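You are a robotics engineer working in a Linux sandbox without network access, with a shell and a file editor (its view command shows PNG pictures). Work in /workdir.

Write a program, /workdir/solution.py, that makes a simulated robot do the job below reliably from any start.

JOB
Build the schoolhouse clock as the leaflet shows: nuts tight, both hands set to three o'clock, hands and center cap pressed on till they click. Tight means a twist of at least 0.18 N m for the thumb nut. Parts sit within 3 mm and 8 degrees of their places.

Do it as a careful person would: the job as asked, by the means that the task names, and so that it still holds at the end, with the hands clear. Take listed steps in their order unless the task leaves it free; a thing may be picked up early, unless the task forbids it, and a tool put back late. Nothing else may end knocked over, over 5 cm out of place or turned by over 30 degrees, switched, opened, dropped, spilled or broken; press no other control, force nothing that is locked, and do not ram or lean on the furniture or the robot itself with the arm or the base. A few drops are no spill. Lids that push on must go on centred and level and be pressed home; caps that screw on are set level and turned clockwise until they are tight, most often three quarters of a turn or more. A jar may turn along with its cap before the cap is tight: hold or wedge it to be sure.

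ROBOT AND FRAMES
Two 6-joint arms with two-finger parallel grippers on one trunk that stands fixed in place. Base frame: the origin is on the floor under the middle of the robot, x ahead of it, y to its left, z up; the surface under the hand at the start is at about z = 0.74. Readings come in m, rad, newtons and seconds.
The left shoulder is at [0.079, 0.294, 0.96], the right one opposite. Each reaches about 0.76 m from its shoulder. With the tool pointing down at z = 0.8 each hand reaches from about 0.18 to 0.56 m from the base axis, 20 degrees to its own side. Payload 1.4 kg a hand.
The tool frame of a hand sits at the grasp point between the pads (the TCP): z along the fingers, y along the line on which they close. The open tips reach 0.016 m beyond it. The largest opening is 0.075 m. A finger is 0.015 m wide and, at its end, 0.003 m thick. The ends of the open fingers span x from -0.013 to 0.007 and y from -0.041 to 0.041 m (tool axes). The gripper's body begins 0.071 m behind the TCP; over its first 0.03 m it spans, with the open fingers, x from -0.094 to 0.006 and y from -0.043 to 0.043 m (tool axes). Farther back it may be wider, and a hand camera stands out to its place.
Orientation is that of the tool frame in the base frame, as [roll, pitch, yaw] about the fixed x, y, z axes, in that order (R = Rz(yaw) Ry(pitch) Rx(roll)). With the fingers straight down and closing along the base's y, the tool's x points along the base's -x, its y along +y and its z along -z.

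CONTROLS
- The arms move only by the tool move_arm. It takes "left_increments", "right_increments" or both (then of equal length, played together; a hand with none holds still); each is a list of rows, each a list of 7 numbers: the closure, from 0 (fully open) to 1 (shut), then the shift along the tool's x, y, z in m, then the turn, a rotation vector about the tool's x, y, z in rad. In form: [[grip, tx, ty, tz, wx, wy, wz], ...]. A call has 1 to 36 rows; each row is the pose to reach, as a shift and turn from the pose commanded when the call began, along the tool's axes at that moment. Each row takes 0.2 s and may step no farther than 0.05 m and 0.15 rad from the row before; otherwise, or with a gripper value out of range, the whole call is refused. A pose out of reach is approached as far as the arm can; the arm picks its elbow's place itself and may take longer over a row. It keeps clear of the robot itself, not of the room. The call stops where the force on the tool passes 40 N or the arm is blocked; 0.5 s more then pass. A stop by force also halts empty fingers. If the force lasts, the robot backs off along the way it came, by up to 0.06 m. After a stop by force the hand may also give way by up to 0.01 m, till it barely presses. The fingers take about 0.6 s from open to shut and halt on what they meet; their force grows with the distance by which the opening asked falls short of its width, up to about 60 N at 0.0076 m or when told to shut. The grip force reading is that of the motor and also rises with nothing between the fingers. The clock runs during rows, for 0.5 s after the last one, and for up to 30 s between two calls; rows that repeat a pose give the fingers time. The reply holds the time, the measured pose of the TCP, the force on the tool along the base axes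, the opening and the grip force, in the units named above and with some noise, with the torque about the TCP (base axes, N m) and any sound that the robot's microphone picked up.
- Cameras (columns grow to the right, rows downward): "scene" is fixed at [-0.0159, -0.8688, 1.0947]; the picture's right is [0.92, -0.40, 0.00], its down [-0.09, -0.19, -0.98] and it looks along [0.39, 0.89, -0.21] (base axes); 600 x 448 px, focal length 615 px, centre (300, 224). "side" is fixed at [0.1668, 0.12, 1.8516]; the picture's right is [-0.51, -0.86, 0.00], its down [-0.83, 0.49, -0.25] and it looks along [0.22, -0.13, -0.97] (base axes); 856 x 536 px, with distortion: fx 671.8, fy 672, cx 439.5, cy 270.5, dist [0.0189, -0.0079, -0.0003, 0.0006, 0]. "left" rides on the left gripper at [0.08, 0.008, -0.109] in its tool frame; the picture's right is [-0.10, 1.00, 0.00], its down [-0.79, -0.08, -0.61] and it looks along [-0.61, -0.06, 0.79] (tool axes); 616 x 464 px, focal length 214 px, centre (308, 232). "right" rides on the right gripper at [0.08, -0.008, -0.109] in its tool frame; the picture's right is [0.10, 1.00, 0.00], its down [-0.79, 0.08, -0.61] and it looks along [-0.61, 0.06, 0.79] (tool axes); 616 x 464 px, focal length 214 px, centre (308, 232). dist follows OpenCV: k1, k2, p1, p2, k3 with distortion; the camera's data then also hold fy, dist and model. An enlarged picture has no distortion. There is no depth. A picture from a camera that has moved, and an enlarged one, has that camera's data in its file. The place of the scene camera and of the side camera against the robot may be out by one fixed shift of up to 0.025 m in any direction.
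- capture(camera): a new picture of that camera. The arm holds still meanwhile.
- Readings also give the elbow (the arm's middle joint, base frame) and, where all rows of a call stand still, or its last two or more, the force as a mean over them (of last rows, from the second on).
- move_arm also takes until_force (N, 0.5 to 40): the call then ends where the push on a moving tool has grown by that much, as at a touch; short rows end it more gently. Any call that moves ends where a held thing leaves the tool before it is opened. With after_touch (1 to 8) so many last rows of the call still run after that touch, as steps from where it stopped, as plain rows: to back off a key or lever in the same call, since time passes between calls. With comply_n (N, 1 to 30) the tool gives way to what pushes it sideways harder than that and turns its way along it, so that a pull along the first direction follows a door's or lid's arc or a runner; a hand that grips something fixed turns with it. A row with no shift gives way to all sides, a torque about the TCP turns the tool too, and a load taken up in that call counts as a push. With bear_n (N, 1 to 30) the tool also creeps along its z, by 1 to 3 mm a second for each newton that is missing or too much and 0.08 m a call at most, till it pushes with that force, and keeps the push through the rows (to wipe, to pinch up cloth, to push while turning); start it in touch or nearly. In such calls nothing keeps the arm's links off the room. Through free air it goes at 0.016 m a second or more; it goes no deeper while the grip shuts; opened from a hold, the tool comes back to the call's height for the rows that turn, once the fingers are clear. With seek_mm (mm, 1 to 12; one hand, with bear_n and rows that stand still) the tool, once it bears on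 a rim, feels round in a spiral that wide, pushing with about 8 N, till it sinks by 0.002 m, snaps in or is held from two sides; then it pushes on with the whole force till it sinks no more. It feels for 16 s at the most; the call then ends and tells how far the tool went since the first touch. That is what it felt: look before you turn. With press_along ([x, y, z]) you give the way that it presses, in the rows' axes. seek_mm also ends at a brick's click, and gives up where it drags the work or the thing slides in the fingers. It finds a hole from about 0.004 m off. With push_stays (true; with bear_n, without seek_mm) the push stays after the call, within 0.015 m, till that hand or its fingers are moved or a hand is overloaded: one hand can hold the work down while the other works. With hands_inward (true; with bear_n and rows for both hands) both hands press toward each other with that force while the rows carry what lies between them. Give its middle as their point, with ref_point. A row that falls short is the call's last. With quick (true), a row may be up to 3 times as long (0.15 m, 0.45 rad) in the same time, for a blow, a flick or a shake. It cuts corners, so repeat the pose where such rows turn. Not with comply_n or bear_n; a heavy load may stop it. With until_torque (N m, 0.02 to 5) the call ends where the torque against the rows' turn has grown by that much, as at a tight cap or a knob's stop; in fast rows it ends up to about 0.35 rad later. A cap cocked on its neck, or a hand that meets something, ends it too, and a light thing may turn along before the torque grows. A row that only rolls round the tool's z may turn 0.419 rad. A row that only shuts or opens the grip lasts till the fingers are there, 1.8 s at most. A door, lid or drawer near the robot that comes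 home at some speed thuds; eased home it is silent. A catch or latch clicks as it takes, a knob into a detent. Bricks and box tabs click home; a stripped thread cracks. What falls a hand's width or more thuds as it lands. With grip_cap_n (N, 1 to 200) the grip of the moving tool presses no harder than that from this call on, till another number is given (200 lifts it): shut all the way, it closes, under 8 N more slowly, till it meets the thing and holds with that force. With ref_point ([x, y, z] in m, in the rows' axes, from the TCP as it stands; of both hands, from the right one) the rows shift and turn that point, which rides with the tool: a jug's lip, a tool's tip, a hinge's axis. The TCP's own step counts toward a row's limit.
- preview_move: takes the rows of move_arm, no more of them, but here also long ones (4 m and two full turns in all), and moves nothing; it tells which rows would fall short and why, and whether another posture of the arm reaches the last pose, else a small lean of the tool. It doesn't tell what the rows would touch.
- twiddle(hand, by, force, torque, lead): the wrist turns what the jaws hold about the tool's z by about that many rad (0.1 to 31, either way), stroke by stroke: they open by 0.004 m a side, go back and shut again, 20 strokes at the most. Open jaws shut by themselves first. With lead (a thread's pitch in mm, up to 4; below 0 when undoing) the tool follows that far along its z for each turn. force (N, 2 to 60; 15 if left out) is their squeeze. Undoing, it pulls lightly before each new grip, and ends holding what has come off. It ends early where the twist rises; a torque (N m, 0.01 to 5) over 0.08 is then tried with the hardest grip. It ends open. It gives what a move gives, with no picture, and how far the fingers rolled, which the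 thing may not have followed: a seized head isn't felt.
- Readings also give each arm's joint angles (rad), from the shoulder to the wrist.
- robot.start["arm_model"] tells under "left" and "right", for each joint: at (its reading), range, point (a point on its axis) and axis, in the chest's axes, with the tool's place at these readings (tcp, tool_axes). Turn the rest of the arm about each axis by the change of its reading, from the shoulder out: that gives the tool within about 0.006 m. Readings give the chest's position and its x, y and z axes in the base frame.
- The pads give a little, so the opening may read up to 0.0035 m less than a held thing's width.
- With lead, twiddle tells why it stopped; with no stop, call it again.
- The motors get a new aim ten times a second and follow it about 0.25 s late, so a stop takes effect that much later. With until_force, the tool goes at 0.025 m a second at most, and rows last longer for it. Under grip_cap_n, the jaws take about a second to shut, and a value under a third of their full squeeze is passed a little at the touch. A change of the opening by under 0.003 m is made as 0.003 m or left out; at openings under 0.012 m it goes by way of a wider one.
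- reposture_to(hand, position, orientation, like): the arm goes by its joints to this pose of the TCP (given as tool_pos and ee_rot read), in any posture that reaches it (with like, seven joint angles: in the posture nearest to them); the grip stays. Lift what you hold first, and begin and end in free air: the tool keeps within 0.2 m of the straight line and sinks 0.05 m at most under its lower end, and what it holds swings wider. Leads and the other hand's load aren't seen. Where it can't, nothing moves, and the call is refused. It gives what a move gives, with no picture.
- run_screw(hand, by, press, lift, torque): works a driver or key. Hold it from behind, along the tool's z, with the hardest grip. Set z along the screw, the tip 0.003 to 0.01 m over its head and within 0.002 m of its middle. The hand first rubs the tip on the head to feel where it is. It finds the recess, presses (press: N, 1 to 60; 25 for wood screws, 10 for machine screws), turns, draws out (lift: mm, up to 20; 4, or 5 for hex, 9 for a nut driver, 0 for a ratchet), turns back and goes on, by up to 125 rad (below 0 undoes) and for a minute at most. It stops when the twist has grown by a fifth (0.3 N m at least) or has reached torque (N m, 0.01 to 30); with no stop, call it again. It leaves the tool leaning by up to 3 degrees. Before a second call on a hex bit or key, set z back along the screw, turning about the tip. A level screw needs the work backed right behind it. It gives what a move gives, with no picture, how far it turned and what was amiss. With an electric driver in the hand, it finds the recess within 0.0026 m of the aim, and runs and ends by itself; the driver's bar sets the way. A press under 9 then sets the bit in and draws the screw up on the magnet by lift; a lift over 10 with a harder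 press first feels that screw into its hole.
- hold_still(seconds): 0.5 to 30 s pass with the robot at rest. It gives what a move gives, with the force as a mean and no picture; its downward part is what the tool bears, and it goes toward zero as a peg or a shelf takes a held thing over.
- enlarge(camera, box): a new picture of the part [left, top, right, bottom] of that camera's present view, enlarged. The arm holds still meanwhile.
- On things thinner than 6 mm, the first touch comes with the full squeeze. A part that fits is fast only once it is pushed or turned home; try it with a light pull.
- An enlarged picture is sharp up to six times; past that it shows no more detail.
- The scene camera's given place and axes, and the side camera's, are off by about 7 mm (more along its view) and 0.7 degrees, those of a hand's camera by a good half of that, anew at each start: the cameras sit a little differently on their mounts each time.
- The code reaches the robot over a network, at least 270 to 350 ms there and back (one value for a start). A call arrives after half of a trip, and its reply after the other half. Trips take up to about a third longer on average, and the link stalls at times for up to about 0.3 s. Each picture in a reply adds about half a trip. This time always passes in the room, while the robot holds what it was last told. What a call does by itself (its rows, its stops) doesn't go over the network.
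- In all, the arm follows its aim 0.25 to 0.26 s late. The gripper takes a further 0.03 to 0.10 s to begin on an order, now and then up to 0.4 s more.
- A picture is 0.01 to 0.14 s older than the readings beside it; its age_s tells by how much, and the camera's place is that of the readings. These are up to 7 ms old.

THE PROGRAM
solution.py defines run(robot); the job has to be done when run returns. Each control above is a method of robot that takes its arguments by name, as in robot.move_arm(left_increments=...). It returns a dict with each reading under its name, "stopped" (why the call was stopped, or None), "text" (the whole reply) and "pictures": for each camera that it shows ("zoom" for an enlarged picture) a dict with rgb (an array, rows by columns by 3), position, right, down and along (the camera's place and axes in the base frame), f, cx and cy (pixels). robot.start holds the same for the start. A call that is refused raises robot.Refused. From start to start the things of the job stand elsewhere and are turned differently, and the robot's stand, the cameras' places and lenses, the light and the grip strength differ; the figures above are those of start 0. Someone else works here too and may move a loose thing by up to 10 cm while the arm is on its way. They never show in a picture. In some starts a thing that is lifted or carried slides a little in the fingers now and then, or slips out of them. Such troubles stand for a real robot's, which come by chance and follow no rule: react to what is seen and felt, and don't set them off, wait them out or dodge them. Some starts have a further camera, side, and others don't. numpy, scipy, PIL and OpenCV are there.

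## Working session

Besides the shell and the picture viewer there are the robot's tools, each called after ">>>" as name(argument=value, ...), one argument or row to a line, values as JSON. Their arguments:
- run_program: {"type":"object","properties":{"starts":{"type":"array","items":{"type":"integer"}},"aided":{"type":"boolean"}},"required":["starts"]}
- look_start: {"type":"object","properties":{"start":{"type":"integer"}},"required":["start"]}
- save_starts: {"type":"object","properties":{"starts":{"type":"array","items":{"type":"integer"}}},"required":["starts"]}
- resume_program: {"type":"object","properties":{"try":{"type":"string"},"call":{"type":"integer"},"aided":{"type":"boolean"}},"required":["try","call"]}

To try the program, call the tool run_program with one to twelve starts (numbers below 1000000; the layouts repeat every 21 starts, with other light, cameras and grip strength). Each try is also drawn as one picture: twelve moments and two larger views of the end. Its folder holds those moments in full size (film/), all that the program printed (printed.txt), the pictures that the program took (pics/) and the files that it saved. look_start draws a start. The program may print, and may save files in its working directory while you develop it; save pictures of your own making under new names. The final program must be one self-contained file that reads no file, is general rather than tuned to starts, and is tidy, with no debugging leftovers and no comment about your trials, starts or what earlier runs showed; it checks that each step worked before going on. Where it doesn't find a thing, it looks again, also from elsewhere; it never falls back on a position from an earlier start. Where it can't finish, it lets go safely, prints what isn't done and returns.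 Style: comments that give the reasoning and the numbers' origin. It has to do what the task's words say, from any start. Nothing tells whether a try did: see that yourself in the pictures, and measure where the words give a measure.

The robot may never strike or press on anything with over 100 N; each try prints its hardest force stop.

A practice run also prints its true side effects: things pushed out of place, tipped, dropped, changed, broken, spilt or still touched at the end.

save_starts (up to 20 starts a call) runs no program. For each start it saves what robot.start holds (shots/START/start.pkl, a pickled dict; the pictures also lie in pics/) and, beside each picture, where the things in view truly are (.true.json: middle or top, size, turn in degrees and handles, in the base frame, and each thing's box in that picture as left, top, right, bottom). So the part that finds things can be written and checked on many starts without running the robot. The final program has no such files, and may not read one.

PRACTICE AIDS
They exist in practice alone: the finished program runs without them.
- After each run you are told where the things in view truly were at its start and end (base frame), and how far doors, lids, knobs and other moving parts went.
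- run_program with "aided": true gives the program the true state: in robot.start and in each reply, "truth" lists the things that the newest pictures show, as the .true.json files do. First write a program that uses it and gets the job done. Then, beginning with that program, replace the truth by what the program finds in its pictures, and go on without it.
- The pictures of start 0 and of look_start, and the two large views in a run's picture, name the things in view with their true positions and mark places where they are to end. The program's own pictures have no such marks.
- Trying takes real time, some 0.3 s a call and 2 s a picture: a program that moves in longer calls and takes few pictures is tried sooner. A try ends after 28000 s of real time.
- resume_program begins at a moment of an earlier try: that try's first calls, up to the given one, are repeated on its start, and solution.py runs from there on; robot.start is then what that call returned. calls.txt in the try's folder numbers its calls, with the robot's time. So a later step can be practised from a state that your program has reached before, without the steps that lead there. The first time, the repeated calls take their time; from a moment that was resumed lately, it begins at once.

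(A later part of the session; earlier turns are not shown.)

```bash
cd /workdir && cat src/c_vision.py src/d_arm.py
```

```text
# ------------------------------------------------------------------ vision
# Hue, its tolerance (degrees), and the ranges of saturation and value of each
# material.  They are wide because every picture has its own exposure and cast.
MATERIALS = {
    "yellow": (48, 13, 0.50, 1.1, 50, 300), "green": (135, 30, 0.30, 1.1, 20, 300),
    "blue": (225, 18, 0.42, 1.1, 30, 300), "red": (358, 14, 0.40, 1.1, 45, 300),
    "wood": (37, 16, 0.18, 0.68, 60, 300), "post": (23, 9, 0.42, 0.85, 40, 235),
    "steel": (0, 999, -1, 0.30, 40, 300), "white": (0, 999, -1, 0.22, 130, 300),
    "roof": (222, 30, 0.18, 0.60, 35, 165), "dark": (0, 999, -1, 0.45, -20, 135),
}


def ramp(x, width):
    return np.clip(0.5 + x / width, 0, 1)


def likeness(material, rgb, bright=None):
    """How much (0..1) pixels look like a material; dark is relative to bright."""
    hsv = cv2.cvtColor(np.ascontiguousarray(rgb, np.float32), cv2.COLOR_RGB2HSV)
    h, s, v = hsv[..., 0], hsv[..., 1], hsv[..., 2]
    hue, tolerance, s0, s1, v0, v1 = MATERIALS[material]
    if material == "dark":
        s = s * v / (v + 15)               # noise must not pass for colour
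    like = (ramp(tolerance - np.abs((h - hue + 180) % 360 - 180), 6) * ramp(s - s0, 0.12)
            * ramp(s1 - s, 0.12) * ramp(v - v0, 20) * ramp(v1 - v, 30))
    if material == "dark":
        bright = np.percentile(v, 75) if bright is None else bright
        like = like * ramp(0.66 - v / np.maximum(bright, 70), 0.15)
    return like


def hull(uv):
    return cv2.convexHull(uv.astype(np.float32), returnPoints=False)[:, 0]


def paint(image, uv, value):
    corners = np.round(np.clip(uv[hull(uv)], -2e4, 2e4) * 16).astype(np.int32)
    cv2.fillConvexPoly(image, corners, value, 8, 4)


class View:
    """A picture, the camera's pose, and the pixels that the hand hides."""

    def __init__(self, rgb, f, centre, T):
        self.rgb, self.f, self.centre, self.T = rgb, f, np.asarray(centre, float), T
        self.height, self.width = rgb.shape[:2]
        self.hidden = np.zeros(rgb.shape[:2], np.uint8)

    def pixels(self, points):
        C = (np.asarray(points) - self.T[:3, 3]) @ self.T[:3, :3]
        return self.f * C[..., :2] / np.maximum(C[..., 2:], 1e-3) + self.centre

    def on_plane(self, uv, z):
        """The points at height z that these pixels look at."""
        uv = (np.asarray(uv, float) - self.centre) / self.f
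        ray = np.concatenate([uv, np.ones(uv.shape[:-1] + (1,))], -1) @ self.T[:3, :3].T
        return self.T[:3, 3] + ray * (z - self.T[2, 3]) / np.minimum(ray[..., 2:], -1e-3)

    def inside(self, uv, border=0):
        return ((uv >= border) & (uv <= (self.width - 1 - border,
                                         self.height - 1 - border))).all(-1)

    def labels(self, shape, T):
        """For each pixel, 1 + the index of the piece that is seen there."""
        image = np.zeros((self.height, self.width), np.uint8)
        for k, (piece, _) in enumerate(shape):
            paint(image, self.pixels(apply(T, piece)), k + 1)
        return image

    def hide(self, shape, T):
        """Mask what the shape covers, and 0.7 mm round it at the fingertips."""
        size = 2 * int(2 + 0.005 * self.f) + 1
        self.hidden |= cv2.dilate(self.labels(shape, T), np.ones((size, size))) > 0

    def window(self, low, high, size):
        """The part between two pixel corners, scaled to about size pixels."""
        x0, y0 = np.clip(low, 0, (self.width - 8, self.height - 8)).astype(int)
        x1, y1 = np.clip(high, (x0 + 8, y0 + 8), (self.width, self.height)).astype(int)
        scale = min(1.0, size / max(x1 - x0, y1 - y0))
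        rgb = cv2.resize(self.rgb[y0:y1, x0:x1], None, fx=scale, fy=scale,
                         interpolation=cv2.INTER_AREA)
        view = View(rgb, self.f * scale, (self.centre - (x0, y0) + 0.5) * scale - 0.5, self.T)
        view.hidden = cv2.resize(self.hidden[y0:y1, x0:x1], rgb.shape[1::-1],
                                 interpolation=cv2.INTER_NEAREST)
        return view


def outline(view, shape, T, spacing=5.0):
    """Visible points where one material of the shape borders on another.

    Gives the points (shape frame), their outward normals in the picture, and
    their materials.
    """
    points, normals, index = [], [], []
    for k, (piece, material) in enumerate(shape):
        uv = view.pixels(apply(T, piece))
        a = hull(uv)
        b = np.roll(a, -1)
        side = uv[b] - uv[a]
        length = norm(side, axis=1) + 1e-9
        run = np.r_[0, np.cumsum(length)]
        if material == "unseen" or run[-1] > 2e4:
            continue
        s = np.arange(spacing / 2, run[-1], spacing)
        e = np.searchsorted(run, s) - 1
        t = ((s - run[e]) / length[e])[:, None]
        points.append(piece[a[e]] * (1 - t) + piece[b[e]] * t)
        normals.append(np.c_[side[e, 1], -side[e, 0]] / length[e, None])
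        index.append(np.full(len(s), k + 1))
    if not points:
        return np.zeros((0, 3)), np.zeros((0, 2)), np.zeros(0, str)
    points, normals, index = (np.concatenate(x) for x in (points, normals, index))
    uv = view.pixels(apply(T, points))
    keep = view.inside(uv, 4)
    points, normals, index, uv = points[keep], normals[keep], index[keep], uv[keep]

    def beside(image, distance):
        u, v = np.round(uv + distance * normals).astype(int).T
        return image[v, u]

    labels = view.labels(shape, T)
    materials = np.array([""] + [material for _, material in shape])
    outer = beside(labels, 2.5)
    keep = ((beside(labels, -1.5) == index) & (outer < index)
            & (materials[outer] != materials[index]) & (beside(view.hidden, 0) == 0))
    return points[keep], normals[keep], materials[index[keep]]


def find_edges(view, uv, normals, materials, reach):
    """Along each normal, the offset (px) at which its material ends."""
    s = np.arange(-reach - 5, reach + 6.0)
    profile = 0
    for sideways in (-1, 0, 1):
        q = (uv + sideways * normals[:, ::-1] * (-1, 1))[:, None] + s[:, None] * normals[:, None]
        profile = profile + cv2.remap(view.rgb, q.astype(np.float32), None, cv2.INTER_LINEAR,
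                                      borderMode=cv2.BORDER_REPLICATE) / 3
    gradient = np.gradient(profile, axis=1)
    slope = norm(gradient, axis=2)
    drop = np.zeros(slope.shape)
    for material in set(materials):
        rows = materials == material
        like = likeness(material, profile[rows], profile[rows].max((1, 2))[:, None])
        drop[rows] = sum(np.roll(like, k, 1) - np.roll(like, -k, 1) for k in (2, 3)) / 2
    peak = (slope >= np.roll(slope, 1, 1)) & (slope > np.roll(slope, -1, 1))
    score = np.maximum(drop, 0) * slope / (slope + 12) * (peak & (np.abs(s) <= reach))
    rows = np.arange(len(uv))
    k = np.argmax(score * np.exp(-0.7 * (s / reach) ** 2), 1)
    found = score[rows, k] > 0.08
    # The centroid of the gradient's peak places the edge to a tenth of a pixel.
    k, near = np.clip(k, 2, len(s) - 3), np.arange(-2, 3)
    weight = np.stack([(gradient[rows, k + j] * gradient[rows, k]).sum(1) for j in near], 1)
    weight = np.maximum(weight - 0.25 * slope[rows, k, None] ** 2, 0)
    return s[k] + weight @ near / (weight.sum(1) + 1e-9), found


def fit(views, shape, T, sigma, reaches=(16, 8, 4, 3), prior=None):
    """Move the shape until its outline lies on the edges in the pictures.

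    sigma is how far the pose may differ from the prior, along and about its
    own axes.  Gives the pose and the share of the outline that was matched.
    """
    prior = T if prior is None else prior
    stiffness = np.diag(1 / np.asarray(sigma, float) ** 2)
    for reach in reaches:
        matches, total = [], 0
        for view in views:
            points, normals, materials = outline(view, shape, T)
            total += len(points)
            if len(points):
                uv = view.pixels(apply(T, points))
                offset, found = find_edges(view, uv, normals, materials, reach)
                edges = uv + offset[:, None] * normals
                matches.append((view, points[found], normals[found], edges[found]))
        if sum(len(m[1]) for m in matches) < 10:
            return T, 0.0
        for step in range(6):
            errors, jacobian = [], []
            for view, points, normals, edges in matches:
                local = inv(view.T) @ T
                C = apply(local, points)
                errors.append(((view.pixels(apply(T, points)) - edges) * normals).sum(1))
                g = np.c_[normals, -(normals * C[:, :2]).sum(1) / C[:, 2]] * view.f / C[:, 2:]
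                g = g @ local[:3, :3]
                jacobian.append(np.c_[g, np.cross(points, g)])
            errors, jacobian = np.concatenate(errors), np.vstack(jacobian)
            # Wrong edges lose their weight as the scale shrinks to a pixel.
            weight = (1 + (errors / max(1.0, reach / 2 * 0.6 ** step)) ** 2) ** -2
            pull = jacobian.T @ (weight * errors) + stiffness @ twist(inv(prior) @ T)
            T = T @ untwist(-np.linalg.solve((jacobian.T * weight) @ jacobian + stiffness, pull))
    return T, float((np.abs(errors) < 1.5).sum() / total)


def corners(shape, T):
    return apply(T, np.vstack([piece for piece, _ in shape]))


def match(view, shape, T, search, turns=(0.0,), plane=None):
    """Slide the shape's silhouette over the picture, by up to search (m).

    The shape stays in the plane with this normal (its own xy plane if None).
    Gives the best pose and its score: 1 where each material fills its place
    and ends there, 0 where nothing is seen, below 0 on bare table.
    """
    uv = view.pixels(np.vstack([corners(shape, T @ spin(a)) for a in turns[::4]]))
    middle = corners(shape, T).mean(0)
    pad = search * view.f / max(apply(inv(view.T), middle)[2], 0.05) + 0.1 * np.ptp(uv, axis=0)
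    size = min(260, 56 * (np.ptp(uv, axis=0) + 2 * pad).max() / np.ptp(uv, axis=0).max())
    part = view.window(uv.min(0) - pad, uv.max(0) + pad, size)
    reach = int(pad.max() * part.f / view.f) + 1
    materials = np.array([""] + [material for _, material in shape])
    evidence = {m: cv2.copyMakeBorder((2 * likeness(m, part.rgb) - 1) * (part.hidden == 0),
                                      *[reach] * 4, cv2.BORDER_CONSTANT, value=0)
                for m in set(materials) - {"", "unseen", "steel"}}
    best = (-np.inf, T, None)
    for angle in turns:
        seen, total, area = materials[part.labels(shape, T @ spin(angle))], 0, 1
        for material, image in evidence.items():
            inside = (seen == material).astype(np.float32)
            stencil = 2 * inside - cv2.dilate(inside, np.ones((7, 7)))
            total = total + cv2.matchTemplate(image.astype(np.float32), stencil, cv2.TM_CCORR)
            area += np.abs(stencil).sum()
        _, score, _, at = cv2.minMaxLoc(total / area)
        if score > best[0]:
            best = (score, T @ spin(angle), np.array(at) - reach)
    score, T, moved_by = best
    normal = T[:3, 2] if plane is None else plane
    ray = part.T[:3, :3] @ np.r_[(part.pixels(middle) + moved_by - part.centre) / part.f, 1]
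    point = part.T[:3, 3] + ray * ((middle - part.T[:3, 3]) @ normal) / (ray @ normal)
    return shift(*(point - middle)) @ T, score


# --------------------------------------------------------------------- arm

TABLE = 0.74
# Friction lets each joint rest this far (rad) from its aim, to either side.
SLACK = np.array([5, 14, 10, 6, 4, 7]) * 1e-3
# Swinging the aim to and fro, less and less, leaves the joints mid-slack.
DITHER = np.outer((2, -2, 1.7, -1.7, 1.4, -1.4, 1.1, -1.1, 0.8, -0.8, 0.5, -0.5, 0),
                  SLACK * (1, 1, -1, 1, 1, 1))
# N m per rad by which a joint is held off its aim, from pushes on the table.
STIFFNESS = np.array([80, 80, 80, 10, 10, 10])
# What the motors' readings miss: six joint offsets (rad), then the bending
# (rad per m of lever under the hand's weight) of joints two to five.
FLAWS = np.array([0, 0, 0, 0, 0, 0, 0, 0, 0.11, 0.19])
FLAWS_SIGMA = np.array([0.02, 0.02, 0.03, 0.04, 0.04, 0.05, 0.03, 0.06, 0.06, 0.1])
HAND_CENTRE = np.array([-0.04, 0, -0.12])
FULL_OPENING = 0.075


def camera_pose(picture):
    axes = np.array([picture["right"], picture["down"], picture["along"]], float).T
    return pose(Rotation.from_matrix(axes).as_matrix(), picture["position"])


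def view_of(picture, T):
    return View(np.asarray(picture["rgb"], np.float32), picture["f"],
                (picture["cx"] - 0.5, picture["cy"] - 0.5), T)


def between(A, B, step=0.03, turn=0.12):
    """Evenly spaced poses on the straight way from A (left out) to B."""
    way = twist(inv(A) @ B)
    n = max(1, int(np.ceil(max(norm(way[:3]) / step, norm(way[3:]) / turn))))
    return [A @ untwist(way * k / n) for k in range(1, n + 1)]


class Arm:
    """One arm.  Poses passed in are true ones; aims and readings are the motors'."""

    def __init__(self, robot, side):
        self.robot, self.side = robot, side
        self.base = np.array([0.06, 0.3 if side == "left" else -0.3, 0.96])
        self.flaws = FLAWS.copy()
        self.note(robot.start)
        self.aim = self.reading
        self.opening = FULL_OPENING
        self.mount = inv(self.reading) @ camera_pose(robot.start["pictures"][side])
        self.load = None                       # (shape, pose in the tool frame)

    def note(self, reply):
        self.reply = reply
        self.reading = pose(Rotation.from_euler("xyz", reply[self.side + "_ee_rot"]).as_matrix(),
                            reply[self.side + "_tool_pos"])
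        self.width = reply[self.side + "_gripper_width"]
        return reply

    def joints(self, T):
        return inverse(self.base, T)[0]

    def azimuth(self, point):
        return np.arctan2(point[1] - self.base[1], point[0] - self.base[0])

    def levers(self, q):
        """How far (m) the hand's weight hangs out from joints two to five."""
        elbow = q[1] + q[2] - np.pi / 2
        pitch = elbow + q[3] - np.pi / 2
        hand = (apply(forward(self.base, q), HAND_CENTRE) - self.base) @ about(2, q[0])
        joints = np.cumsum([0.02, UPPER_ARM * np.sin(q[1]), (about(1, elbow) @ FOREARM)[0]])
        return np.r_[hand[0] - joints, -hand[1] * np.cos(pitch)]

    def errors(self, q, flaws):
        return flaws[:6] + np.r_[0, flaws[6:] * self.levers(q), 0]

    def actual(self, reading):
        q = self.joints(reading)
        return forward(self.base, q + self.errors(q, self.flaws))

    def nominal(self, T):
        """What the motors read when the tool truly is at T."""
        q = true = self.joints(T)
        for _ in range(3):
            q = true - self.errors(q, self.flaws)
        return forward(self.base, q)

    @property
    def tool(self):
        return self.actual(self.reading)

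    def play(self, aims, opening=None, **options):
        """Run through the aims, in as few calls as the limits on rows allow."""
        if opening is not None:
            self.opening = opening
        grip = float(np.clip(1 - self.opening / FULL_OPENING, 0, 1))
        turn = 0.40 if options.get("quick") else 0.14
        steps = []
        for T in aims:
            steps += between(steps[-1] if steps else self.aim, T, 0.045, turn)
        while steps:
            rows = [np.zeros(6)]
            for T in steps[:36]:
                row = twist(inv(self.aim) @ T)
                if norm(row[3:] - rows[-1][3:]) > np.pi:         # past half a turn
                    row[3:] *= 1 - 2 * np.pi / norm(row[3:])
                if norm(row[3:] - rows[-1][3:]) > 1.06 * turn or norm(row[3:]) > 4.2:
                    break
                rows.append(row)
            n = len(rows) - 1
            self.note(self.robot.move_arm(
                **{self.side + "_increments": [[grip, *map(float, row)] for row in rows[1:]]},
                **options))
            self.aim, steps = steps[n - 1], steps[n:]
            record("play", self, options, n)  #dev
            if self.reply["stopped"]:
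                self.aim = self.reading
                break
        return self.reply

    def travel(self, T, opening=None):
        """Go through free air: by the joints, but with the height on a straight line."""
        A, B = self.aim, self.nominal(T)
        a, b = self.joints(A), self.joints(B)
        n = 2 + int(max(norm(B[:3, 3] - A[:3, 3]) / 0.03, norm(b - a) / 0.12))
        aims = []
        for t in (1 - np.cos(np.arange(1, n + 1) * np.pi / n)) / 2:
            aims.append(forward(self.base, a + t * (b - a)))
            aims[-1][2, 3] = A[2, 3] + t * (B[2, 3] - A[2, 3])
        self.play(aims, opening)

    def settle(self, T, within=0.7 * MM, tries=3):
        """Come to rest at T in spite of the joints' friction."""
        goal = self.nominal(T)
        for _ in range(tries):
            q = self.joints(goal)
            self.play([goal] + [forward(self.base, q + swing) for swing in DITHER])
            # What is left is the arm's sag; from now on it counts as aimed at.
            self.aim = self.reading
            if norm(self.reading[:3, 3] - goal[:3, 3]) < within:
                break

    def bend(self, q, push):
        """How far beyond q the joints must aim to push down with this force."""
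        z = [forward(self.base, q + d)[2, 3] for d in np.eye(7, 6) * 1e-5]
        return -push * (np.array(z[:6]) - z[6]) / 1e-5 / STIFFNESS

    def follow(self, poses, opening=None, push=0.0, **options):
        """Run through true poses, each joint led by its slack so that none lags.

        push (N, one for all poses or one each) is kept up after the last pose.
        """
        q = np.array([self.joints(self.nominal(T)) for T in poses])
        q = q + [self.bend(a, n) for a, n in zip(q, np.broadcast_to(push, len(q)))]
        steps = np.diff(q, axis=0, prepend=[self.joints(self.aim)])
        lead = SLACK * np.tanh(steps / (0.3 * max(0.1, 1 / len(q)) * SLACK))
        return self.play([forward(self.base, a) for a in np.vstack([q + lead, q[-1:]])],
                         opening, **options)

    def glide(self, T, step=0.01, opening=None, **options):
        """Go straight to T."""
        return self.follow(between(self.actual(self.aim), T, step), opening, **options)

    def set_fingers(self, opening, **options):
        return self.play([self.aim], opening, **options)

    def look(self, points=None, margin=1.25):
        """A picture of the hand's camera, enlarged round the points if any are given."""
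        T = self.tool @ self.mount
        if points is None:
            picture = self.robot.capture(camera=self.side)["pictures"][self.side]
        else:
            whole = view_of(self.robot.start["pictures"][self.side], T)
            size = np.array([whole.width, whole.height])
            uv = whole.pixels(points)
            half = size / 2 * np.clip((np.ptp(uv, axis=0) / size).max() * margin, 1 / 6, 1)
            middle = np.clip((uv.min(0) + uv.max(0)) / 2, half, size - half)
            box = [int(x) for x in np.r_[middle - half, middle + half]]
            picture = self.robot.enlarge(camera=self.side, box=box)["pictures"]["zoom"]
        view = view_of(picture, T)
        view.hide(finger_shape(self.width), self.tool)
        return view
```

```bash
cd /workdir && cat src/e_sight.py dev/build.py dev/tools.py dev/lib.py dev/x15.py dev/sv.py
```

```text
# --------------------------------------------------------------- measuring
# For each part: the material to look for, the number of turns to try in the
# first match, and its teeth.
LOOKS = {
    "back": ("wood", 24, 0), "dial": ("red", 24, 0),
    "minute gear": ("yellow", 1, 10), "double gear": ("green", 1, 30),
    "hour gear": ("blue", 1, 32), "nut": ("dark", 1, 0),
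    "hour hand": ("red", 24, 0), "minute hand": ("blue", 36, 0), "cap": ("yellow", 1, 0),
}
REACH = 0.80       # nothing farther from both shoulders can belong to the job


def find_mount(arm):
    """Place the camera against the open fingers, which it always sees."""
    fingers = finger_shape(arm.width)
    view = arm.look(apply(arm.tool, [(x, y, z) for x in (-0.02, 0.01) for y in (-0.045, 0.045)
                                     for z in (-0.012, TIP_Z)]), 1.2)
    view.hidden[:] = 0
    T, share = fit([view], fingers, arm.tool, [4 * MM] * 3 + [0.007] * 3, (30, 16, 8, 4, 3))
    snap("fingers", view, (fingers, T))  #dev
    log("mount", share, mm(inv(arm.tool) @ T))  #dev
    if share > 0.5:
        arm.mount = inv(T) @ view.T
    return share > 0.5


def blobs(view, name, level=TABLE):
    """Places where a patch of the part's colour and about its size is seen."""
    shape, material = SHAPES[name], LOOKS[name][0]
    is_material = np.array([False] + [m == material for _, m in shape])
    points = corners(shape, np.eye(4))
    mask = (likeness(material, view.rgb) > 0.5) & (view.hidden == 0)
    _, _, stats, centres = cv2.connectedComponentsWithStats(mask.astype(np.uint8))
    for area, uv in zip(stats[1:, cv2.CC_STAT_AREA], centres[1:]):
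        if area < 8:
            continue
        T = shift(*view.on_plane(uv, level + 0.3 * points[:, 2].max())[:2], level)
        if np.hypot(T[0, 3] - 0.06, abs(T[1, 3]) - 0.3) > REACH:
            continue
        box = np.ptp(view.pixels(apply(T, points)), axis=0).prod()
        if 0.03 * box < area < 1.6 * box:
            if 0.35 < area / max(is_material[view.labels(shape, T)].sum(), 1) < 1.75:
                yield T


def place_in(view, name, T, search, sigma, turns=None, shape=None):
    """A part's pose from one picture and a guess; also how well it fits (0..1).

    The guess may be off by search (m) and by these turns (any turn if None).
    """
    _, steps, teeth = LOOKS[name]
    shape, large = shape or SHAPES[name], name in ("back", "dial")
    guesses = [T]
    if turns is None and steps > 1:
        T, score = match(view, shape, T, search, np.arange(steps) * 2 * np.pi / steps)
        if score < 0:
            return T, 0.0
        # A house looks much the same after a quarter turn, so all four are fitted.
        guesses = [T @ spin(k * np.pi / 2) for k in range(4 if large else 1)]
        search, turns = (0.03 if large else 0), (0, -0.1, 0.1)
    results = []
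    for T in guesses:
        if search > 5 * MM:
            T, _ = match(view, shape, T, search, turns or (0,))
        T, score = match(view, shape, T, 4 * MM)
        if score < 0.05:
            results.append((T, 0.0))
            continue
        T, share = fit([view], shape, T, sigma, (30, 20, 12, 8, 4, 3) if large else (12, 8, 4, 3))
        results.append((T, share))
        results += [fit([view], shape, T @ spin(k * np.pi / 2 / teeth), sigma, (8, 4, 3))
                    for k in range(1, 4 if teeth else 0)]
    return max(results, key=lambda result: result[1])


class Calibration:
    """Learns the arms' flaws from how things that lie flat on the table look.

    Every picture tells the camera's height and lean; pictures of a thing that
    has not moved in between also tell the rest.
    """

    def __init__(self, arms):
        self.arms = arms
        self.sightings = []

    def add(self, arm, key, T):
        """T is the pose as the arm, in its present place, has just measured it."""
        seen = inv(arm.tool @ arm.mount) @ T
        self.sightings.append((self.arms.index(arm), key, arm.joints(arm.reading), seen))
        flaws = least_squares(self.misfit, np.concatenate([a.flaws for a in self.arms]),
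                              loss="soft_l1", f_scale=2.0, x_scale=np.tile(FLAWS_SIGMA, 2),
                              max_nfev=6).x
        for a, own in zip(self.arms, flaws.reshape(2, -1)):
            a.flaws = own
        return arm.tool @ arm.mount @ seen

    def misfit(self, flaws):
        flaws, places = flaws.reshape(2, -1), {}
        out = [((flaws - FLAWS) / FLAWS_SIGMA).ravel()]
        for k, key, q, seen in self.sightings:
            arm = self.arms[k]
            T = forward(arm.base, q + arm.errors(q, flaws[k])) @ arm.mount @ seen
            out.append([(T[2, 3] - TABLE) / MM, T[0, 2] / 0.005, T[1, 2] / 0.005])
            places.setdefault(key, []).append([T[0, 3], T[1, 3], yaw_of(T)])
        for rows in places.values():
            rows = wrap(np.array(rows) - rows[0])
            out.append(((rows - rows.mean(0)) / (MM, MM, 0.005)).ravel())
        return np.concatenate(out)


def lookout(arm, point, roll=0.0, tilt=0.0, distance=0.15):
    """A tool pose from which the point shows just before the fingertips.

    The tool leans further where the arm would not reach otherwise.
    """
    for tilt in np.arange(tilt, 1.0, 0.05):
        R = tool_axes(arm.azimuth(point), tilt) @ about(2, -roll)
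        T = pose(R, np.asarray(point) - R @ (0.03, 0, distance))
        if inverse(arm.base, T)[1] > 0.03:
            break
    return T
import sys, glob, re
final='--final' in sys.argv
extra=[a for a in sys.argv[1:] if not a.startswith('--')]
text=''
for f in sorted(glob.glob('/workdir/src/*.py')):
    text+=open(f).read()
if final:
    text=''.join(l for l in text.splitlines(True) if not l.rstrip().endswith('#dev'))
else:
    text+='\n\n'+open('/workdir/dev/tools.py').read()
for f in extra: text+='\n\n'+open(f).read()
out='/workdir/tmp/lib.py' if '--lib' in sys.argv else '/workdir/solution.py'
open(out,'w').write(text)
compile(text,out,'exec')
import pickle, time, os
np.set_printoptions(precision=2,suppress=True,linewidth=190)
_LOG=open('log.txt','a') if os.path.basename(os.getcwd())!='workdir' else None
NOW=[0.0]
def log(*a):
    s='%6.1f '%NOW[0]+' '.join(('%.3g'%x if isinstance(x,(float,np.floating)) else str(x)) for x in a)
    if _LOG: _LOG.write(s+'\n'); _LOG.flush()
    else: print(s)
_PLAY=open('play.txt','a') if _LOG else None
def record(kind,arm,options,n):
    r=arm.reply; NOW[0]=r['time_s']
    _PLAY.write('%6.1f %s %s n=%d %s | %s\n'%(r['time_s'],kind,arm.side,n,options,r['text'].replace('\n',' ; '))); _PLAY.flush()
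def said(r):
    skip=('time_s','left_','right_','chest')
    return ' ; '.join(l for l in r['text'].split('\n') if l.strip() and not l.startswith(skip))
def mm(T): return np.r_[T[:3,3]*1e3,np.degrees(rotvec(T[:3,:3]))]
_N=[0]
def draw(view,*things):
    im=np.clip(view.rgb,0,255).astype(np.uint8).copy()
    for shape,T in things:
        P,n,m=outline(view,shape,T)
        for u,v in view.pixels(apply(T,P)).round().astype(int): im[v:v+2,u:u+2]=(255,0,255)
    return np.ascontiguousarray(im[...,::-1])
def snap(tag,view,*things):
    _N[0]+=1
    jpg=cv2.imencode('.jpg',np.clip(view.rgb,0,255).astype(np.uint8)[...,::-1],[cv2.IMWRITE_JPEG_QUALITY,96,cv2.IMWRITE_JPEG_SAMPLING_FACTOR,cv2.IMWRITE_JPEG_SAMPLING_FACTOR_444])[1]
    named=[(next((k for k,v in SHAPES.items() if v is shape),shape),T) for shape,T in things]
    pickle.dump((jpg,view.f,view.centre,view.T,cv2.imencode('.png',view.hidden)[1],named),open('s%04d_%03d_%s.pk'%(NOW[0],_N[0],tag.replace(' ','')),'wb'))
def unsnap(path):
    jpg,f,c,T,h,named=pickle.load(open(path,'rb'))
    v=View(cv2.imdecode(jpg,1)[...,::-1].astype(np.float32),f,c,T); v.hidden=cv2.imdecode(h,0)
    return v,[(SHAPES[s] if isinstance(s,str) else s,T) for s,T in named]
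def sheet(ims,cols=3,w=460,out='/workdir/tmp/m.png'):
    T=[]
    for label,im in ims:
        im=cv2.resize(im,(w,w*464//616),interpolation=cv2.INTER_AREA); cv2.putText(im,label,(3,14),0,.45,(0,255,255),1); T.append(im)
    T+=[T[0]*0]*(-len(T)%cols)
    cv2.imwrite(out,np.vstack([np.hstack(T[i:i+cols]) for i in range(0,len(T),cols)]))
NAMES={'back':'clock back','minute gear':'minute gear','double gear':'double gear','hour gear':'hour gear','dial':'clock dial','nut':'thumb nut','hour hand':'short hour hand','minute hand':'long minute hand','cap':'center cap'}
OFFS={'back':(0,20.5),'dial':(0,19.5),'hour hand':(12.5,0),'minute hand':(0,23.5)}
def truths(r,name):
    out=[]
    for t in r['truth']:
        if t['name']==NAMES[name]:
            T=pose(about(2,np.radians(t.get('yaw',0))),[*t['centre'][:2],t['foot_top_z'][0]])@shift(*(-MM*np.array(OFFS.get(name,(0,0)))))
            out.append(T@spin(np.pi/2) if name=='minute hand' else T)
    return out
import sys,json,glob
exec(open('/workdir/tmp/lib.py').read().replace("_LOG=open('log.txt','a') if os.path.basename(os.getcwd())!='workdir' else None","_LOG=None"))
def alltruth(s):
    th={}
    for f in glob.glob(f'/workdir/shots/{s%21}/pics/*.true.json'):
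        for x in json.load(open(f))['things']: th[(x['name'],tuple(x['centre']))]=x
    return {'truth':list(th.values())}
LOOSE=[.02,.02,.02,.06,.06,.15]
VIEWS=[(0,0,.35,.28),(0,1.3,.25,.17),(0,-1.3,.25,.17),(0,0,0,.12),(0,.5,.7,.2),(-.1,0,0,.24),(.12,0,.6,.32)]
def run(robot):
    arms=[Arm(robot,'left'),Arm(robot,'right')]; C=Calibration(arms); back=None; data=[]
    park=lambda A: A.travel(pose(DOWN,A.base+(.16,0,.04)))
    for A in arms: park(A)
    for A in arms:
        for k,(ahead,roll,tilt,d) in enumerate(VIEWS):
            p=np.array([.48,.03,TABLE]) if back is None else apply(back,(0,.015,0))
            az=A.azimuth(p); p=p+ahead*np.array([np.cos(az),np.sin(az),0])
            A.travel(lookout(A,p,roll,tilt,d))
            if k==0: find_mount(A)
            whole=A.look(); t=time.process_time()
            data.append(dict(side=A.side,reading=A.reading,mount=A.mount,rgb=whole.rgb.astype(np.uint8),f=whole.f,centre=whole.centre,hidden=whole.hidden))
            if back is None:
                back,sh=max((place_in(whole,'back',T,.05,LOOSE) for T in blobs(whole,'back')),key=lambda r:r[1]); log('first',sh,mm(back))
                guess=back
            else: guess=back
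            v=A.look(corners(SHAPES['back'],guess),1.6 if k<3 else 1.25)
            T,sh=place_in(v,'back',guess,.05 if k<4 else .015,LOOSE,(0,-.1,.1))
            snap('back',v,(SHAPES['back'],T))
            if sh>.6:
                b=C.add(A,'back',T); back=upright(b); back[2,3]=TABLE
            log(A.side,k,sh,mm(T),A.flaws*1e3,time.process_time()-t)
            if k>=5:
                whole.T=A.tool@A.mount; found=[]; t=time.process_time()
                for name in LOOKS:
                    if name=='back': continue
                    for T in blobs(whole,name):
                        big=name=='dial'
                        T,sc=match(whole,SHAPES[name],T,.05 if big else .02,np.arange(LOOKS[name][1])*2*np.pi/LOOKS[name][1])
                        if sc<.1: continue
                        v=A.look(corners(SHAPES[name],T),1.4 if big else 2)
                        G,sh=place_in(v,name,T,.01,[.01,.01,.002,.01,.01,.3])
                        snap('cand'+name,v,(SHAPES[name],G))
                        found.append((name,G,sc,sh,match(v,SHAPES[name],G,.002)[1]))
                data[-1]['found']=found; log('scan',len(found),time.process_time()-t)
        park(A)
    pickle.dump(dict(data=data,sightings=C.sightings,flaws=[A.flaws for A in arms],back=back),open('survey.pkl','wb'))
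exec(open('/workdir/dev/lib.py').read())
class R: start=pickle.load(open('/workdir/shots/0/start.pkl','rb'))
def load_views(d):
    S=pickle.load(open(d+'/survey.pkl','rb')); arms={'left':Arm(R,'left'),'right':Arm(R,'right')}
    fl=pickle.load(open(d+'/flaws.pkl','rb')) if os.path.exists(d+'/flaws.pkl') else S['flaws']
    arms['left'].flaws,arms['right'].flaws=fl; V=[]
    for x in S['data']:
        v=View(x['rgb'].astype(np.float32),x['f'],x['centre'],arms[x['side']].actual(x['reading'])@x['mount']); v.hidden=x['hidden']; V.append(v)
    return S,V
```

```bash
cd /workdir && cat dev/xh.py dev/x14.py dev/x12.py dev/lay.py dev/show.py; ls runs | tr '\n' ' '; nproc; free -g
```

```text
LOOSE=[.02,.02,.02,.06,.06,.1]
def calibrate(A,back):
    C=Calibration(A); shape=SHAPES['back']
    for k,(dy,tilt,at) in enumerate([(0,0,(.02,0,.13)),(1.2,0,(.02,0,.12)),(-1.2,0,(.02,0,.12)),(0,.4,(.03,0,.16)),(0,0,(0,0,.09))]):
        p=apply(back,(0,.015,0)); az=np.arctan2(*(p-A.base)[1::-1])
        A.travel(vantage(p,az+dy,tilt,at))
        v=A.look(corners(shape,back),1.4 if k<2 else 1.2)
        T,s=fit([v],shape,back,LOOSE,(60,40,24,16,8,4,3) if k<3 else (24,16,8,4,3))
        snap('back',v,(shape,T)); t=time.process_time()
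        b=C.add('back',T); log('back',s,mm(T),mm(b),A.flaws*1e3,time.process_time()-t); back=upright(b); back[2,3]=TABLE
    return C,back
def measure(A,name,T,sigma,teeth=None,reaches=(30,16,8,4,3),margin=1.6):
    shape=SHAPES[name]; v=A.look(corners(shape,T),margin)
    if name not in('dial',): T,sc=match(v,shape,T,.012); T,sc=match(v,shape,T,.003); log('   match',sc); reaches=(12,8,4,3)
    T,s=fit([v],shape,T,sigma,reaches)
    if teeth:
        T,s=max((fit([v],shape,T@spin(k*2*np.pi/teeth/4),sigma,(8,4,3)) for k in range(4)),key=lambda x:x[1])
    snap(name,v,(shape,T)); log(name,s,mm(T),'in tool',mm(inv(A.tool)@T@pose(DOWN)))
    return T
def see_back(A,back):
    shape=SHAPES['back']; v=A.look()
    if A.load: v.hide(A.load[0],A.tool@A.load[1])
    T,s=fit([v],shape,back,[.003]*3+[.02]*3,(8,4,3,2))
    snap('back',v,(shape,T)); log('back',s,mm(T)); return T

GR={'minute gear':(20,12,10),'double gear':(7.5,14,30),'hour gear':(9,21,32),'dial':(6,50,None),'nut':(2.5,26,None),'hour hand':(2.5,27,None),'minute hand':(2.5,20,None),'cap':(2.5,17,None)}
def azim(A,p): return np.arctan2(*(np.asarray(p)-A.base)[1::-1])
def home(A,T,step=.01,within=1.0*MM,tries=3,**kw):
    for k in range(tries):
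        A.glide(T,step,**kw)
        e=A.tool[:3,3]-T[:3,3]; log('   home',e*1e3)
        if norm(e)<within: break
        A.aim=A.reading
def pick(A,name,G,yaw,tilt=0,tip=None,width=None):
    t,w,teeth=GR[name]; tip=t if tip is None else tip; w=width or w
    R=tool_axes(yaw,tilt); drop=TIP_Z*np.cos(tilt)+.0065*np.sin(tilt)
    def at(G,up=0): return pose(R,[G[0,3],G[1,3],G[2,3]+tip*MM+drop+up])
    A.travel(at(G,.06),min(.075,w*MM+.022)); log('stretch',inverse(A.base,A.reading)[1]*1e3,A.joints(A.reading))
    ys=.3 if teeth else (.1 if name in('dial','hour hand','minute hand') else .001)
    G=measure(A,name,G,[.01,.01,.001,.005,.005,ys],teeth,(60,30,16,8,4),2.4)
    G=measure(A,name,G,[.01,.01,.003,.005,.005,ys],teeth)
    A.settle(at(G,.012),tries=1)
    G=measure(A,name,G,[.003,.003,.003,.005,.005,ys],teeth,(16,8,4,3))
    home(A,at(G),within=1.5*MM)
    H=inv(A.tool)@G; H[1,3]=0
    A.set_fingers(0); log('grip',A.width,A.reply['left_grip_force'],said(A.reply))
    A.glide(shift(z=.085)@A.tool,.02)
    H=inv(A.tool)@measure(A,name,A.tool@H,[.002,.0005,.002,.01,.03,ys],teeth,(16,8,4,3)); A.load=(SHAPES[name],H)
    return H
def put(A,xy,yaw,tilt=0):
    H=A.load[1]; R=tool_axes(yaw,tilt)
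    at=lambda up: pose(R,np.r_[xy,TABLE+up]-R@H[:3,3])
    A.travel(at(.08)); A.glide(at(.005)); A.glide(at(-.002),.003); G=upright(A.tool@H); G[2,3]=TABLE
    A.set_fingers(A.width+.016); A.load=None; A.glide(shift(z=.08)@A.tool,.02)
    return G
def said(r):
    skip=('time_s','left_','right_','chest','left joints','right joints')
    return ' ; '.join(l for l in r['text'].split('\n') if l.strip() and not l.startswith(skip))
def save(**kw): pickle.dump(kw,open('state.pkl','wb'))
def insert(A,name,back,xy,entry,final,yaw,release=True):
    H=A.load[1]; R=tool_axes(yaw); teeth=GR[name][2]
    def goal(z): return pose(R,apply(back,np.r_[xy,z]*MM)-R@H[:3,3])
    def show(tag):
        b=see_back(A,back); P=inv(b)@A.tool@H
        log('>>',tag,'part on back',mm(P)-[*xy,0,0,0,0],A.reply['left_ft_force'],said(A.reply)); return b,P[2,3]*1e3
    A.travel(goal(max(entry+15,80))); log('stretch',inverse(A.base,A.reading)[1]*1e3,A.joints(A.reading)); back,z=show('above')
    A.settle(goal(entry+10),tries=2); back,z=show('settled')
    A.glide(goal(entry+2.5),.004); back,z=show('near')
    A.glide(goal(entry-5),.003); back,z=show('in?')
    if z>entry-2:
        A.play([A.aim]*3,bear_n=8,seek_mm=4); back,z=show('seek')
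        H=inv(A.tool)@measure(A,name,A.tool@H,[.002,.0005,.002,.01,.06,.3],teeth); A.load=(A.load[0],H)
    A.glide(goal(final+8),.006); back,z=show('low')
    A.glide(goal(final-2),.003); back,z=show('down')
    if z>final+2.5:
        T=A.aim
        for a in (.1,.2,-.1,-.2,0):
            A.play([T@spin(a)]*2); back,z=show('wiggle')
            if z<final+1.5: break
    if not release: return back
    A.set_fingers(A.width+.008); A.load=None; A.glide(shift(z=.07)@A.tool,.02)
    b=see_back(A,back); G=measure(A,name,b@shift(*np.r_[xy,final]*MM),[.001,.001,.005,.01,.01,.3],teeth); log('RESULT',name,mm(inv(b)@G))
    return b

def resume(robot,path):
    S=pickle.load(open(path,'rb')); full=pickle.load(open('/workdir/shots/%d/start.pkl'%S.get('start',12),'rb'))
    class R:
        start=dict(robot.start,pictures=full['pictures'])
        def __getattr__(s,k): return getattr(robot,k)
    A=Arm(R(),'left'); B=Arm(R(),'right'); A.flaws=S['flaws']; A.mount=S['mount']; B.mount=S['mountB']; B.flaws=S.get('flawsB',B.flaws)
    A.opening=S.get('opening',A.width); B.opening=B.width; A.load=S.get('load')
    return A,B,S
def keep(A,B,back,**kw): save(flaws=A.flaws,mount=A.mount,back=back,mountB=B.mount,flawsB=B.flaws,load=A.load,opening=A.opening,**kw)
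PARK={'left':pose(DOWN,(.27,.28,.97)),'right':pose(DOWN,(.27,-.33,.97))}
def tr(name,k=0):
    import json; th={}
    for c in ['side','scene','left','right']:
        for x in json.load(open(f'/workdir/shots/12/pics/000_{c}.true.json'))['things']: th[(x['name'],tuple(x['centre']))]=x
    return truths({'truth':list(th.values())},name)[k]
def taps(A,name,st,entry,final,turn,n=24):
    H=A.load[1]; off=np.zeros(3)
    def goal(z): return st['back']@shift(off[0],off[1],z*MM)@spin(turn)@inv(H)
    def show(tag,again=False):
        v=A.look(); v.hide(A.load[0],A.tool@H); D,s=fit([v],SHAPES['dial'],st['back']@shift(z=.024),[.006]*2+[.002,.005,.005,.1],(20,12,8,4,3,2)); st['back']=b=D@shift(z=-.024); P=inv(b)@A.tool@H
        snap(tag,v,(SHAPES['dial'],D))
        log('>>',tag,s,mm(P),A.width,A.reply[A.side+'_ft_force'],said(A.reply),[(t['yaw'],t['tilt'],t['foot_top_z'][0]) for t in A.reply.get('truth',[]) if t['name']==NAMES[name]],'back',mm(b)[[0,1,2,5]]); return P
    A.travel(goal(85)); log('stretch',inverse(A.base,A.reading)[1]*1e3,A.joints(A.reading)); show('above')
    A.settle(goal(72),tries=1); show('settled')
    A.glide(goal(entry+3),.004); show('near')
    for k in range(n):
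        A.follow([goal(entry+5),goal(entry+5)]+[goal(entry+z) for z in (3,1.5,0,-1.5,-3)],push=[0,0,0,0,0,1,2]); P=show('tap')
        if k%6==0: snap('zoom',A.look(corners(A.load[0],A.tool@H),1.2),(A.load[0],A.tool@H),(PINS,st['back']))
        off[:2]-=.5*P[:2,3]
        if P[2,3]<(entry-2)*MM and k>14: break
    z=P[2,3]*1e3
    for push in (4,6,8,10,12,14,16,18):
        A.follow([goal(z-1)],push=push); z=show('push %d'%push)[2,3]*1e3
        if 'snap' in A.reply['text'] or 'click' in A.reply['text']: break
    A.follow([A.tool]); A.set_fingers(A.width+.012); A.glide(shift(z=.06)@A.tool); show('after'); A.load=None
    G=measure(A,name,st['back']@shift(z=final*MM)@spin(turn),[.001,.001,.005,.01,.01,.1]); log('RESULT',mm(inv(st['back'])@G))
def run(robot):
    A,B,S=resume(robot,'/workdir/runs/018_start12/state.pkl'); st={'back':upright(S['back'])}; st['back'][2,3]=TABLE; B.load=S['loadB']; B.opening=0
    taps(B,'hour hand',st,45,36.5,0)
    keep(A,B,st['back'])
def press(A,name,st,entry,final,turn,off=(0,0)):
    H=A.load[1]
    def goal(z): return st['back']@shift(off[0]*MM,off[1]*MM,z*MM)@spin(turn)@inv(H)
    def show(tag,again=False):
        v=A.look(); v.hide(A.load[0],A.tool@H); D,s=fit([v],SHAPES['dial'],st['back']@shift(z=.024),[.006]*2+[.002,.005,.005,.1],(30,20,12,8,4,3,2)); st['back']=b=D@shift(z=-.024); P=inv(b)@A.tool@H
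        snap(tag,v,(SHAPES['dial'],D))
        log('>>',tag,s,mm(P),A.width,A.reply[A.side+'_ft_force'],said(A.reply),[(t['yaw'],t['tilt'],t['foot_top_z'][0]) for t in A.reply.get('truth',[]) if t['name']==NAMES[name]],'back',mm(b)[[0,1,5]]); return P[2,3]*1e3
    A.travel(goal(85)); log('stretch',inverse(A.base,A.reading)[1]*1e3,A.joints(A.reading)); show('above')
    A.settle(goal(72),tries=2); show('settled')
    A.glide(goal(entry+2.5),.004); show('near')
    A.play([A.aim]*3,bear_n=12,seek_mm=4); A.aim=A.reading; z=show('seek')
    for push in (12,16,20,24,28,32):
        A.follow([goal(z-1)],push=push); z=show('push %d'%push)
    A.follow([A.tool]); A.set_fingers(A.width+.012); A.glide(shift(z=.06)@A.tool); show('after'); A.load=None
    G=measure(A,name,st['back']@shift(z=final*MM)@spin(turn),[.001,.001,.005,.01,.01,.1]); log('RESULT',mm(inv(st['back'])@G))
def run(robot):
    A,B,S=resume(robot,'/workdir/runs/018_start12/state.pkl'); st={'back':upright(S['back'])}; st['back'][2,3]=TABLE; B.load=S['loadB']; B.opening=0
    press(B,'hour hand',st,45,36.5,0)
    B.travel(PARK['right'])
    G=tr('minute hand'); pick(A,'minute hand',G,yaw_of(G)-np.pi/2-.7); log('back',np.degrees(yaw_of(st['back'])))
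    press(A,'minute hand',st,54,46,np.pi/2)
    A.travel(PARK['left'])
    G=tr('cap'); pick(B,'cap',G,azim(B,G[:3,3])+.7)
    H=B.load[1]; press(B,'cap',st,61.2,54.5,wrap(azim(B,st['back'][:3,3])+1.3+np.pi+yaw_of(pose(DOWN)@H)-np.pi-yaw_of(st['back'])))
    keep(A,B,st['back'])
import sys,json,glob
exec(open('/workdir/tmp/lib.py').read().replace("_LOG=open('log.txt','a') if os.path.basename(os.getcwd())!='workdir' else None","_LOG=None"))
def alltruth(s):
    th={}
    for f in glob.glob(f'/workdir/shots/{s%21}/pics/*.true.json'):
        for x in json.load(open(f))['things']: th[(x['name'],tuple(x['centre']))]=x
    return list(th.values())
COL={'yellow':(0,200,230),'green':(60,160,40),'blue':(220,80,40),'red':(40,40,220),'wood':(130,190,220),'post':(40,90,160),'steel':(150,150,150),'white':(250,250,250),'roof':(110,70,50),'dark':(30,30,30),'unseen':(200,200,200)}
if __name__=='__main__':
    ims=[]
    for s in range(21):
        im=np.full((230,270,3),235,np.uint8); k=250
        px=lambda p: np.c_[135-np.atleast_2d(p)[:,1]*k,225-np.atleast_2d(p)[:,0]*k]
        th=alltruth(s)
        for b in (.3,-.3):
            for r in (.47,.62): cv2.circle(im,tuple(px([.06,b])[0].astype(int)),int(r*k),(170,170,170),1)
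        for t in th:
            if t['name'] not in NAMES.values():
                sz=np.array(t.get('size',[.03,.03,.03])[:2])/2; c=np.array([(a*sz[0],b*sz[1],0) for a,b in((1,1),(1,-1),(-1,-1),(-1,1))])@about(2,np.radians(t.get('yaw',0))).T+t['centre']
                cv2.polylines(im,[px(c).astype(np.int32)],True,(160,0,160),1)
        for n in NAMES:
            for T in truths({'truth':th},n):
                for P,m in SHAPES[n]: paint(im,px(apply(T,P)),COL[m])
        cv2.putText(im,str(s),(3,14),0,.5,(0,0,0),1); im[-1]=0; im[:,-1]=0; ims.append(im)
    ims+=[ims[0]*0]*3
    cv2.imwrite('/workdir/tmp/m.png',np.vstack([np.hstack(ims[i:i+6]) for i in range(0,24,6)]))
# show.py run cols width patterns...
import sys,glob
exec(open('/workdir/tmp/lib.py').read().replace("_LOG=open('log.txt','a') if os.path.basename(os.getcwd())!='workdir' else None","_LOG=None"))
d=glob.glob('/workdir/runs/'+sys.argv[1]+'*')[0]
fs=[f for p in sys.argv[4:] for f in sorted(glob.glob(d+'/s*'+p+'*.pk'))]
ims=[]
for f in fs:
    v,th=unsnap(f); ims.append((os.path.basename(f)[1:-3],draw(v,*th)))
sheet(ims,int(sys.argv[2]),int(sys.argv[3]))
003_start5 004_start5 005_start9 006_start0 006_start10 007_start15 008_start12 009_start12 010_start12 011_start12 012_start12 013_start12 014_start12 015_start12 016_start12 017_start12 018_start12 019_start12 020_start12 021_start12 022_start12 023_start12 024_start13 024_start17 024_start18 024_start5 2
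               total        used        free      shared  buff/cache   available
Mem:               3           0           3           0           0           3
Swap:              0           0           0
```

View /workdir/start0/pics/000_side.png

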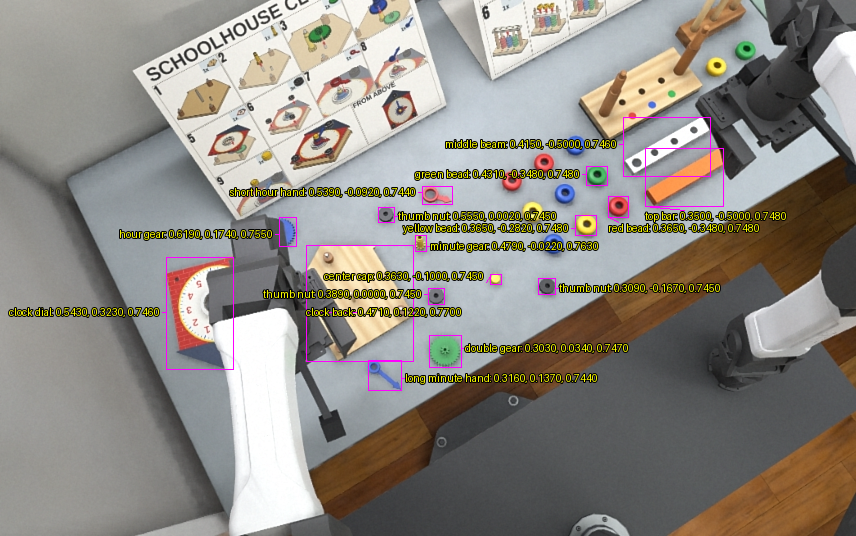

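```bash
cd /workdir && python3 dev/build.py --lib && python3 dev/lay.py && cat dev/x11.py | head -80; sed -n 1,200p dev/x10.py | head -70
```

```text
def press(A,name,st,entry,final,turn):
    H=A.load[1]
    def goal(z): return st['back']@shift(z=z*MM)@spin(turn)@inv(H)
    def show(tag,again=False):
        v=A.look(); v.hide(A.load[0],A.tool@H); D,s=fit([v],SHAPES['dial'],st['back']@shift(z=.024),[.006]*2+[.002,.005,.005,.1],(30,20,12,8,4,3,2)); st['back']=b=D@shift(z=-.024); P=inv(b)@A.tool@H
        snap(tag,v,(SHAPES['dial'],D))
        log('>>',tag,s,mm(P),A.width,A.reply[A.side+'_ft_force'],said(A.reply),[(t['yaw'],t['tilt'],t['foot_top_z'][0]) for t in A.reply.get('truth',[]) if t['name']==NAMES[name]]); return P[2,3]*1e3
    A.travel(goal(85)); log('stretch',inverse(A.base,A.reading)[1]*1e3,A.joints(A.reading)); show('above')
    A.settle(goal(72),tries=2); show('settled')
    A.glide(goal(entry+2.5),.004); show('near')
    A.glide(goal(entry-2),.003); z=show('on')
    for push in (4,8,12,16,20,24,28):
        A.follow([goal(min(z,entry)-1)],push=push); z=show('push %d'%push)
        if z<final+.5: break
    A.follow([A.tool]); A.set_fingers(A.width+.012); A.glide(shift(z=.06)@A.tool); show('after'); A.load=None
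    G=measure(A,name,st['back']@shift(z=final*MM)@spin(turn),[.001,.001,.005,.01,.01,.1]); log('RESULT',mm(inv(st['back'])@G))
def run(robot):
    A,B,S=resume(robot,'/workdir/runs/018_start12/state.pkl'); st={'back':upright(S['back'])}; st['back'][2,3]=TABLE; B.load=S['loadB']; B.opening=0
    press(B,'hour hand',st,45,36.5,0)
    B.travel(PARK['right'])
    G=tr('minute hand'); pick(A,'minute hand',G,yaw_of(G)-np.pi/2-.7); log('back',np.degrees(yaw_of(st['back'])))
    press(A,'minute hand',st,54,46,np.pi/2)
    A.travel(PARK['left'])
    G=tr('cap'); pick(B,'cap',G,azim(B,G[:3,3])+.7)
    H=B.load[1]; press(B,'cap',st,61.2,54.5,wrap(azim(B,st['back'][:3,3])+1.3+np.pi+yaw_of(pose(DOWN)@H)-np.pi-yaw_of(st['back'])))
    keep(A,B,st['back'])
def run(robot):
    A,B,S=resume(robot,'/workdir/runs/016_start12/state.pkl'); st={'back':upright(S['back'])}; st['back'][2,3]=TABLE-.0005; A.opening=0; H=S['load'][1]
    xy=POSTS[0]
    def goal(z,roll):
        p=apply(st['back'],np.r_[xy,z]*MM); return pose(tool_axes(azim(A,p)+roll),p+(0,0,TIP_Z))
    def show(tag,z=32):
        v=A.look(); v.hide(SHAPES['nut'],st['back']@shift(*np.r_[xy,z]*MM)); D,s=fit([v],SHAPES['dial'],st['back']@shift(z=.0245),[.006]*2+[.0005,.002,.002,.1],(20,12,8,4,3,2)); b=D@shift(z=-.0245); P=inv(b)@A.tool@shift(z=TIP_Z)
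        snap(tag,v,(SHAPES['dial'],D)); st['back']=b
        N=np.eye(4)
        r=robot.capture(camera='scene') if 0 else None
        log('>>',tag,s,'lag',(A.joints(A.reading)-A.joints(A.aim))[5]*1e3,'back',np.degrees(yaw_of(b)),'roll',A.joints(A.reading)[5],A.width,A.reply['left_ft_force'],A.reply['left_wrist_torque'][2],said(A.reply),[(t['yaw'],t['foot_top_z'][0]) for t in A.reply.get('truth',[]) if t['name']=='thumb nut' and t['centre'][2]>.76]); return N[2,3]*1e3
    z=28; B.flaws=S['flawsB']
    A.set_fingers(.042); A.glide(goal(45,-1.7)); A.settle(goal(45,-1.7),tries=1)
    A.follow([goal(z+5,r) for r in np.arange(-1.7,1.85,.32)],quick=True); show('back',z)
    p=apply(st['back'],(-.058,-.04,.028)); R=tool_axes(azim(B,p),.6); T=pose(R,p-R@(.006,0,TIP_Z))
    B.travel(shift(z=.06)@T,0); B.glide(T); B.follow([T]*3,push=[5,10,14]); log('holder',mm(inv(T)@B.tool),B.reply['right_ft_force'],said(B.reply)); A.note(B.reply)
    A.glide(goal(z+4,1.82)); A.set_fingers(0,grip_cap_n=200); T=A.tool; show('shut')
    for k in range(1,28):
        A.follow([T@spin(.08*k)]); show('turn')
        if A.reply['left_wrist_torque'][2]>1.2: break
```

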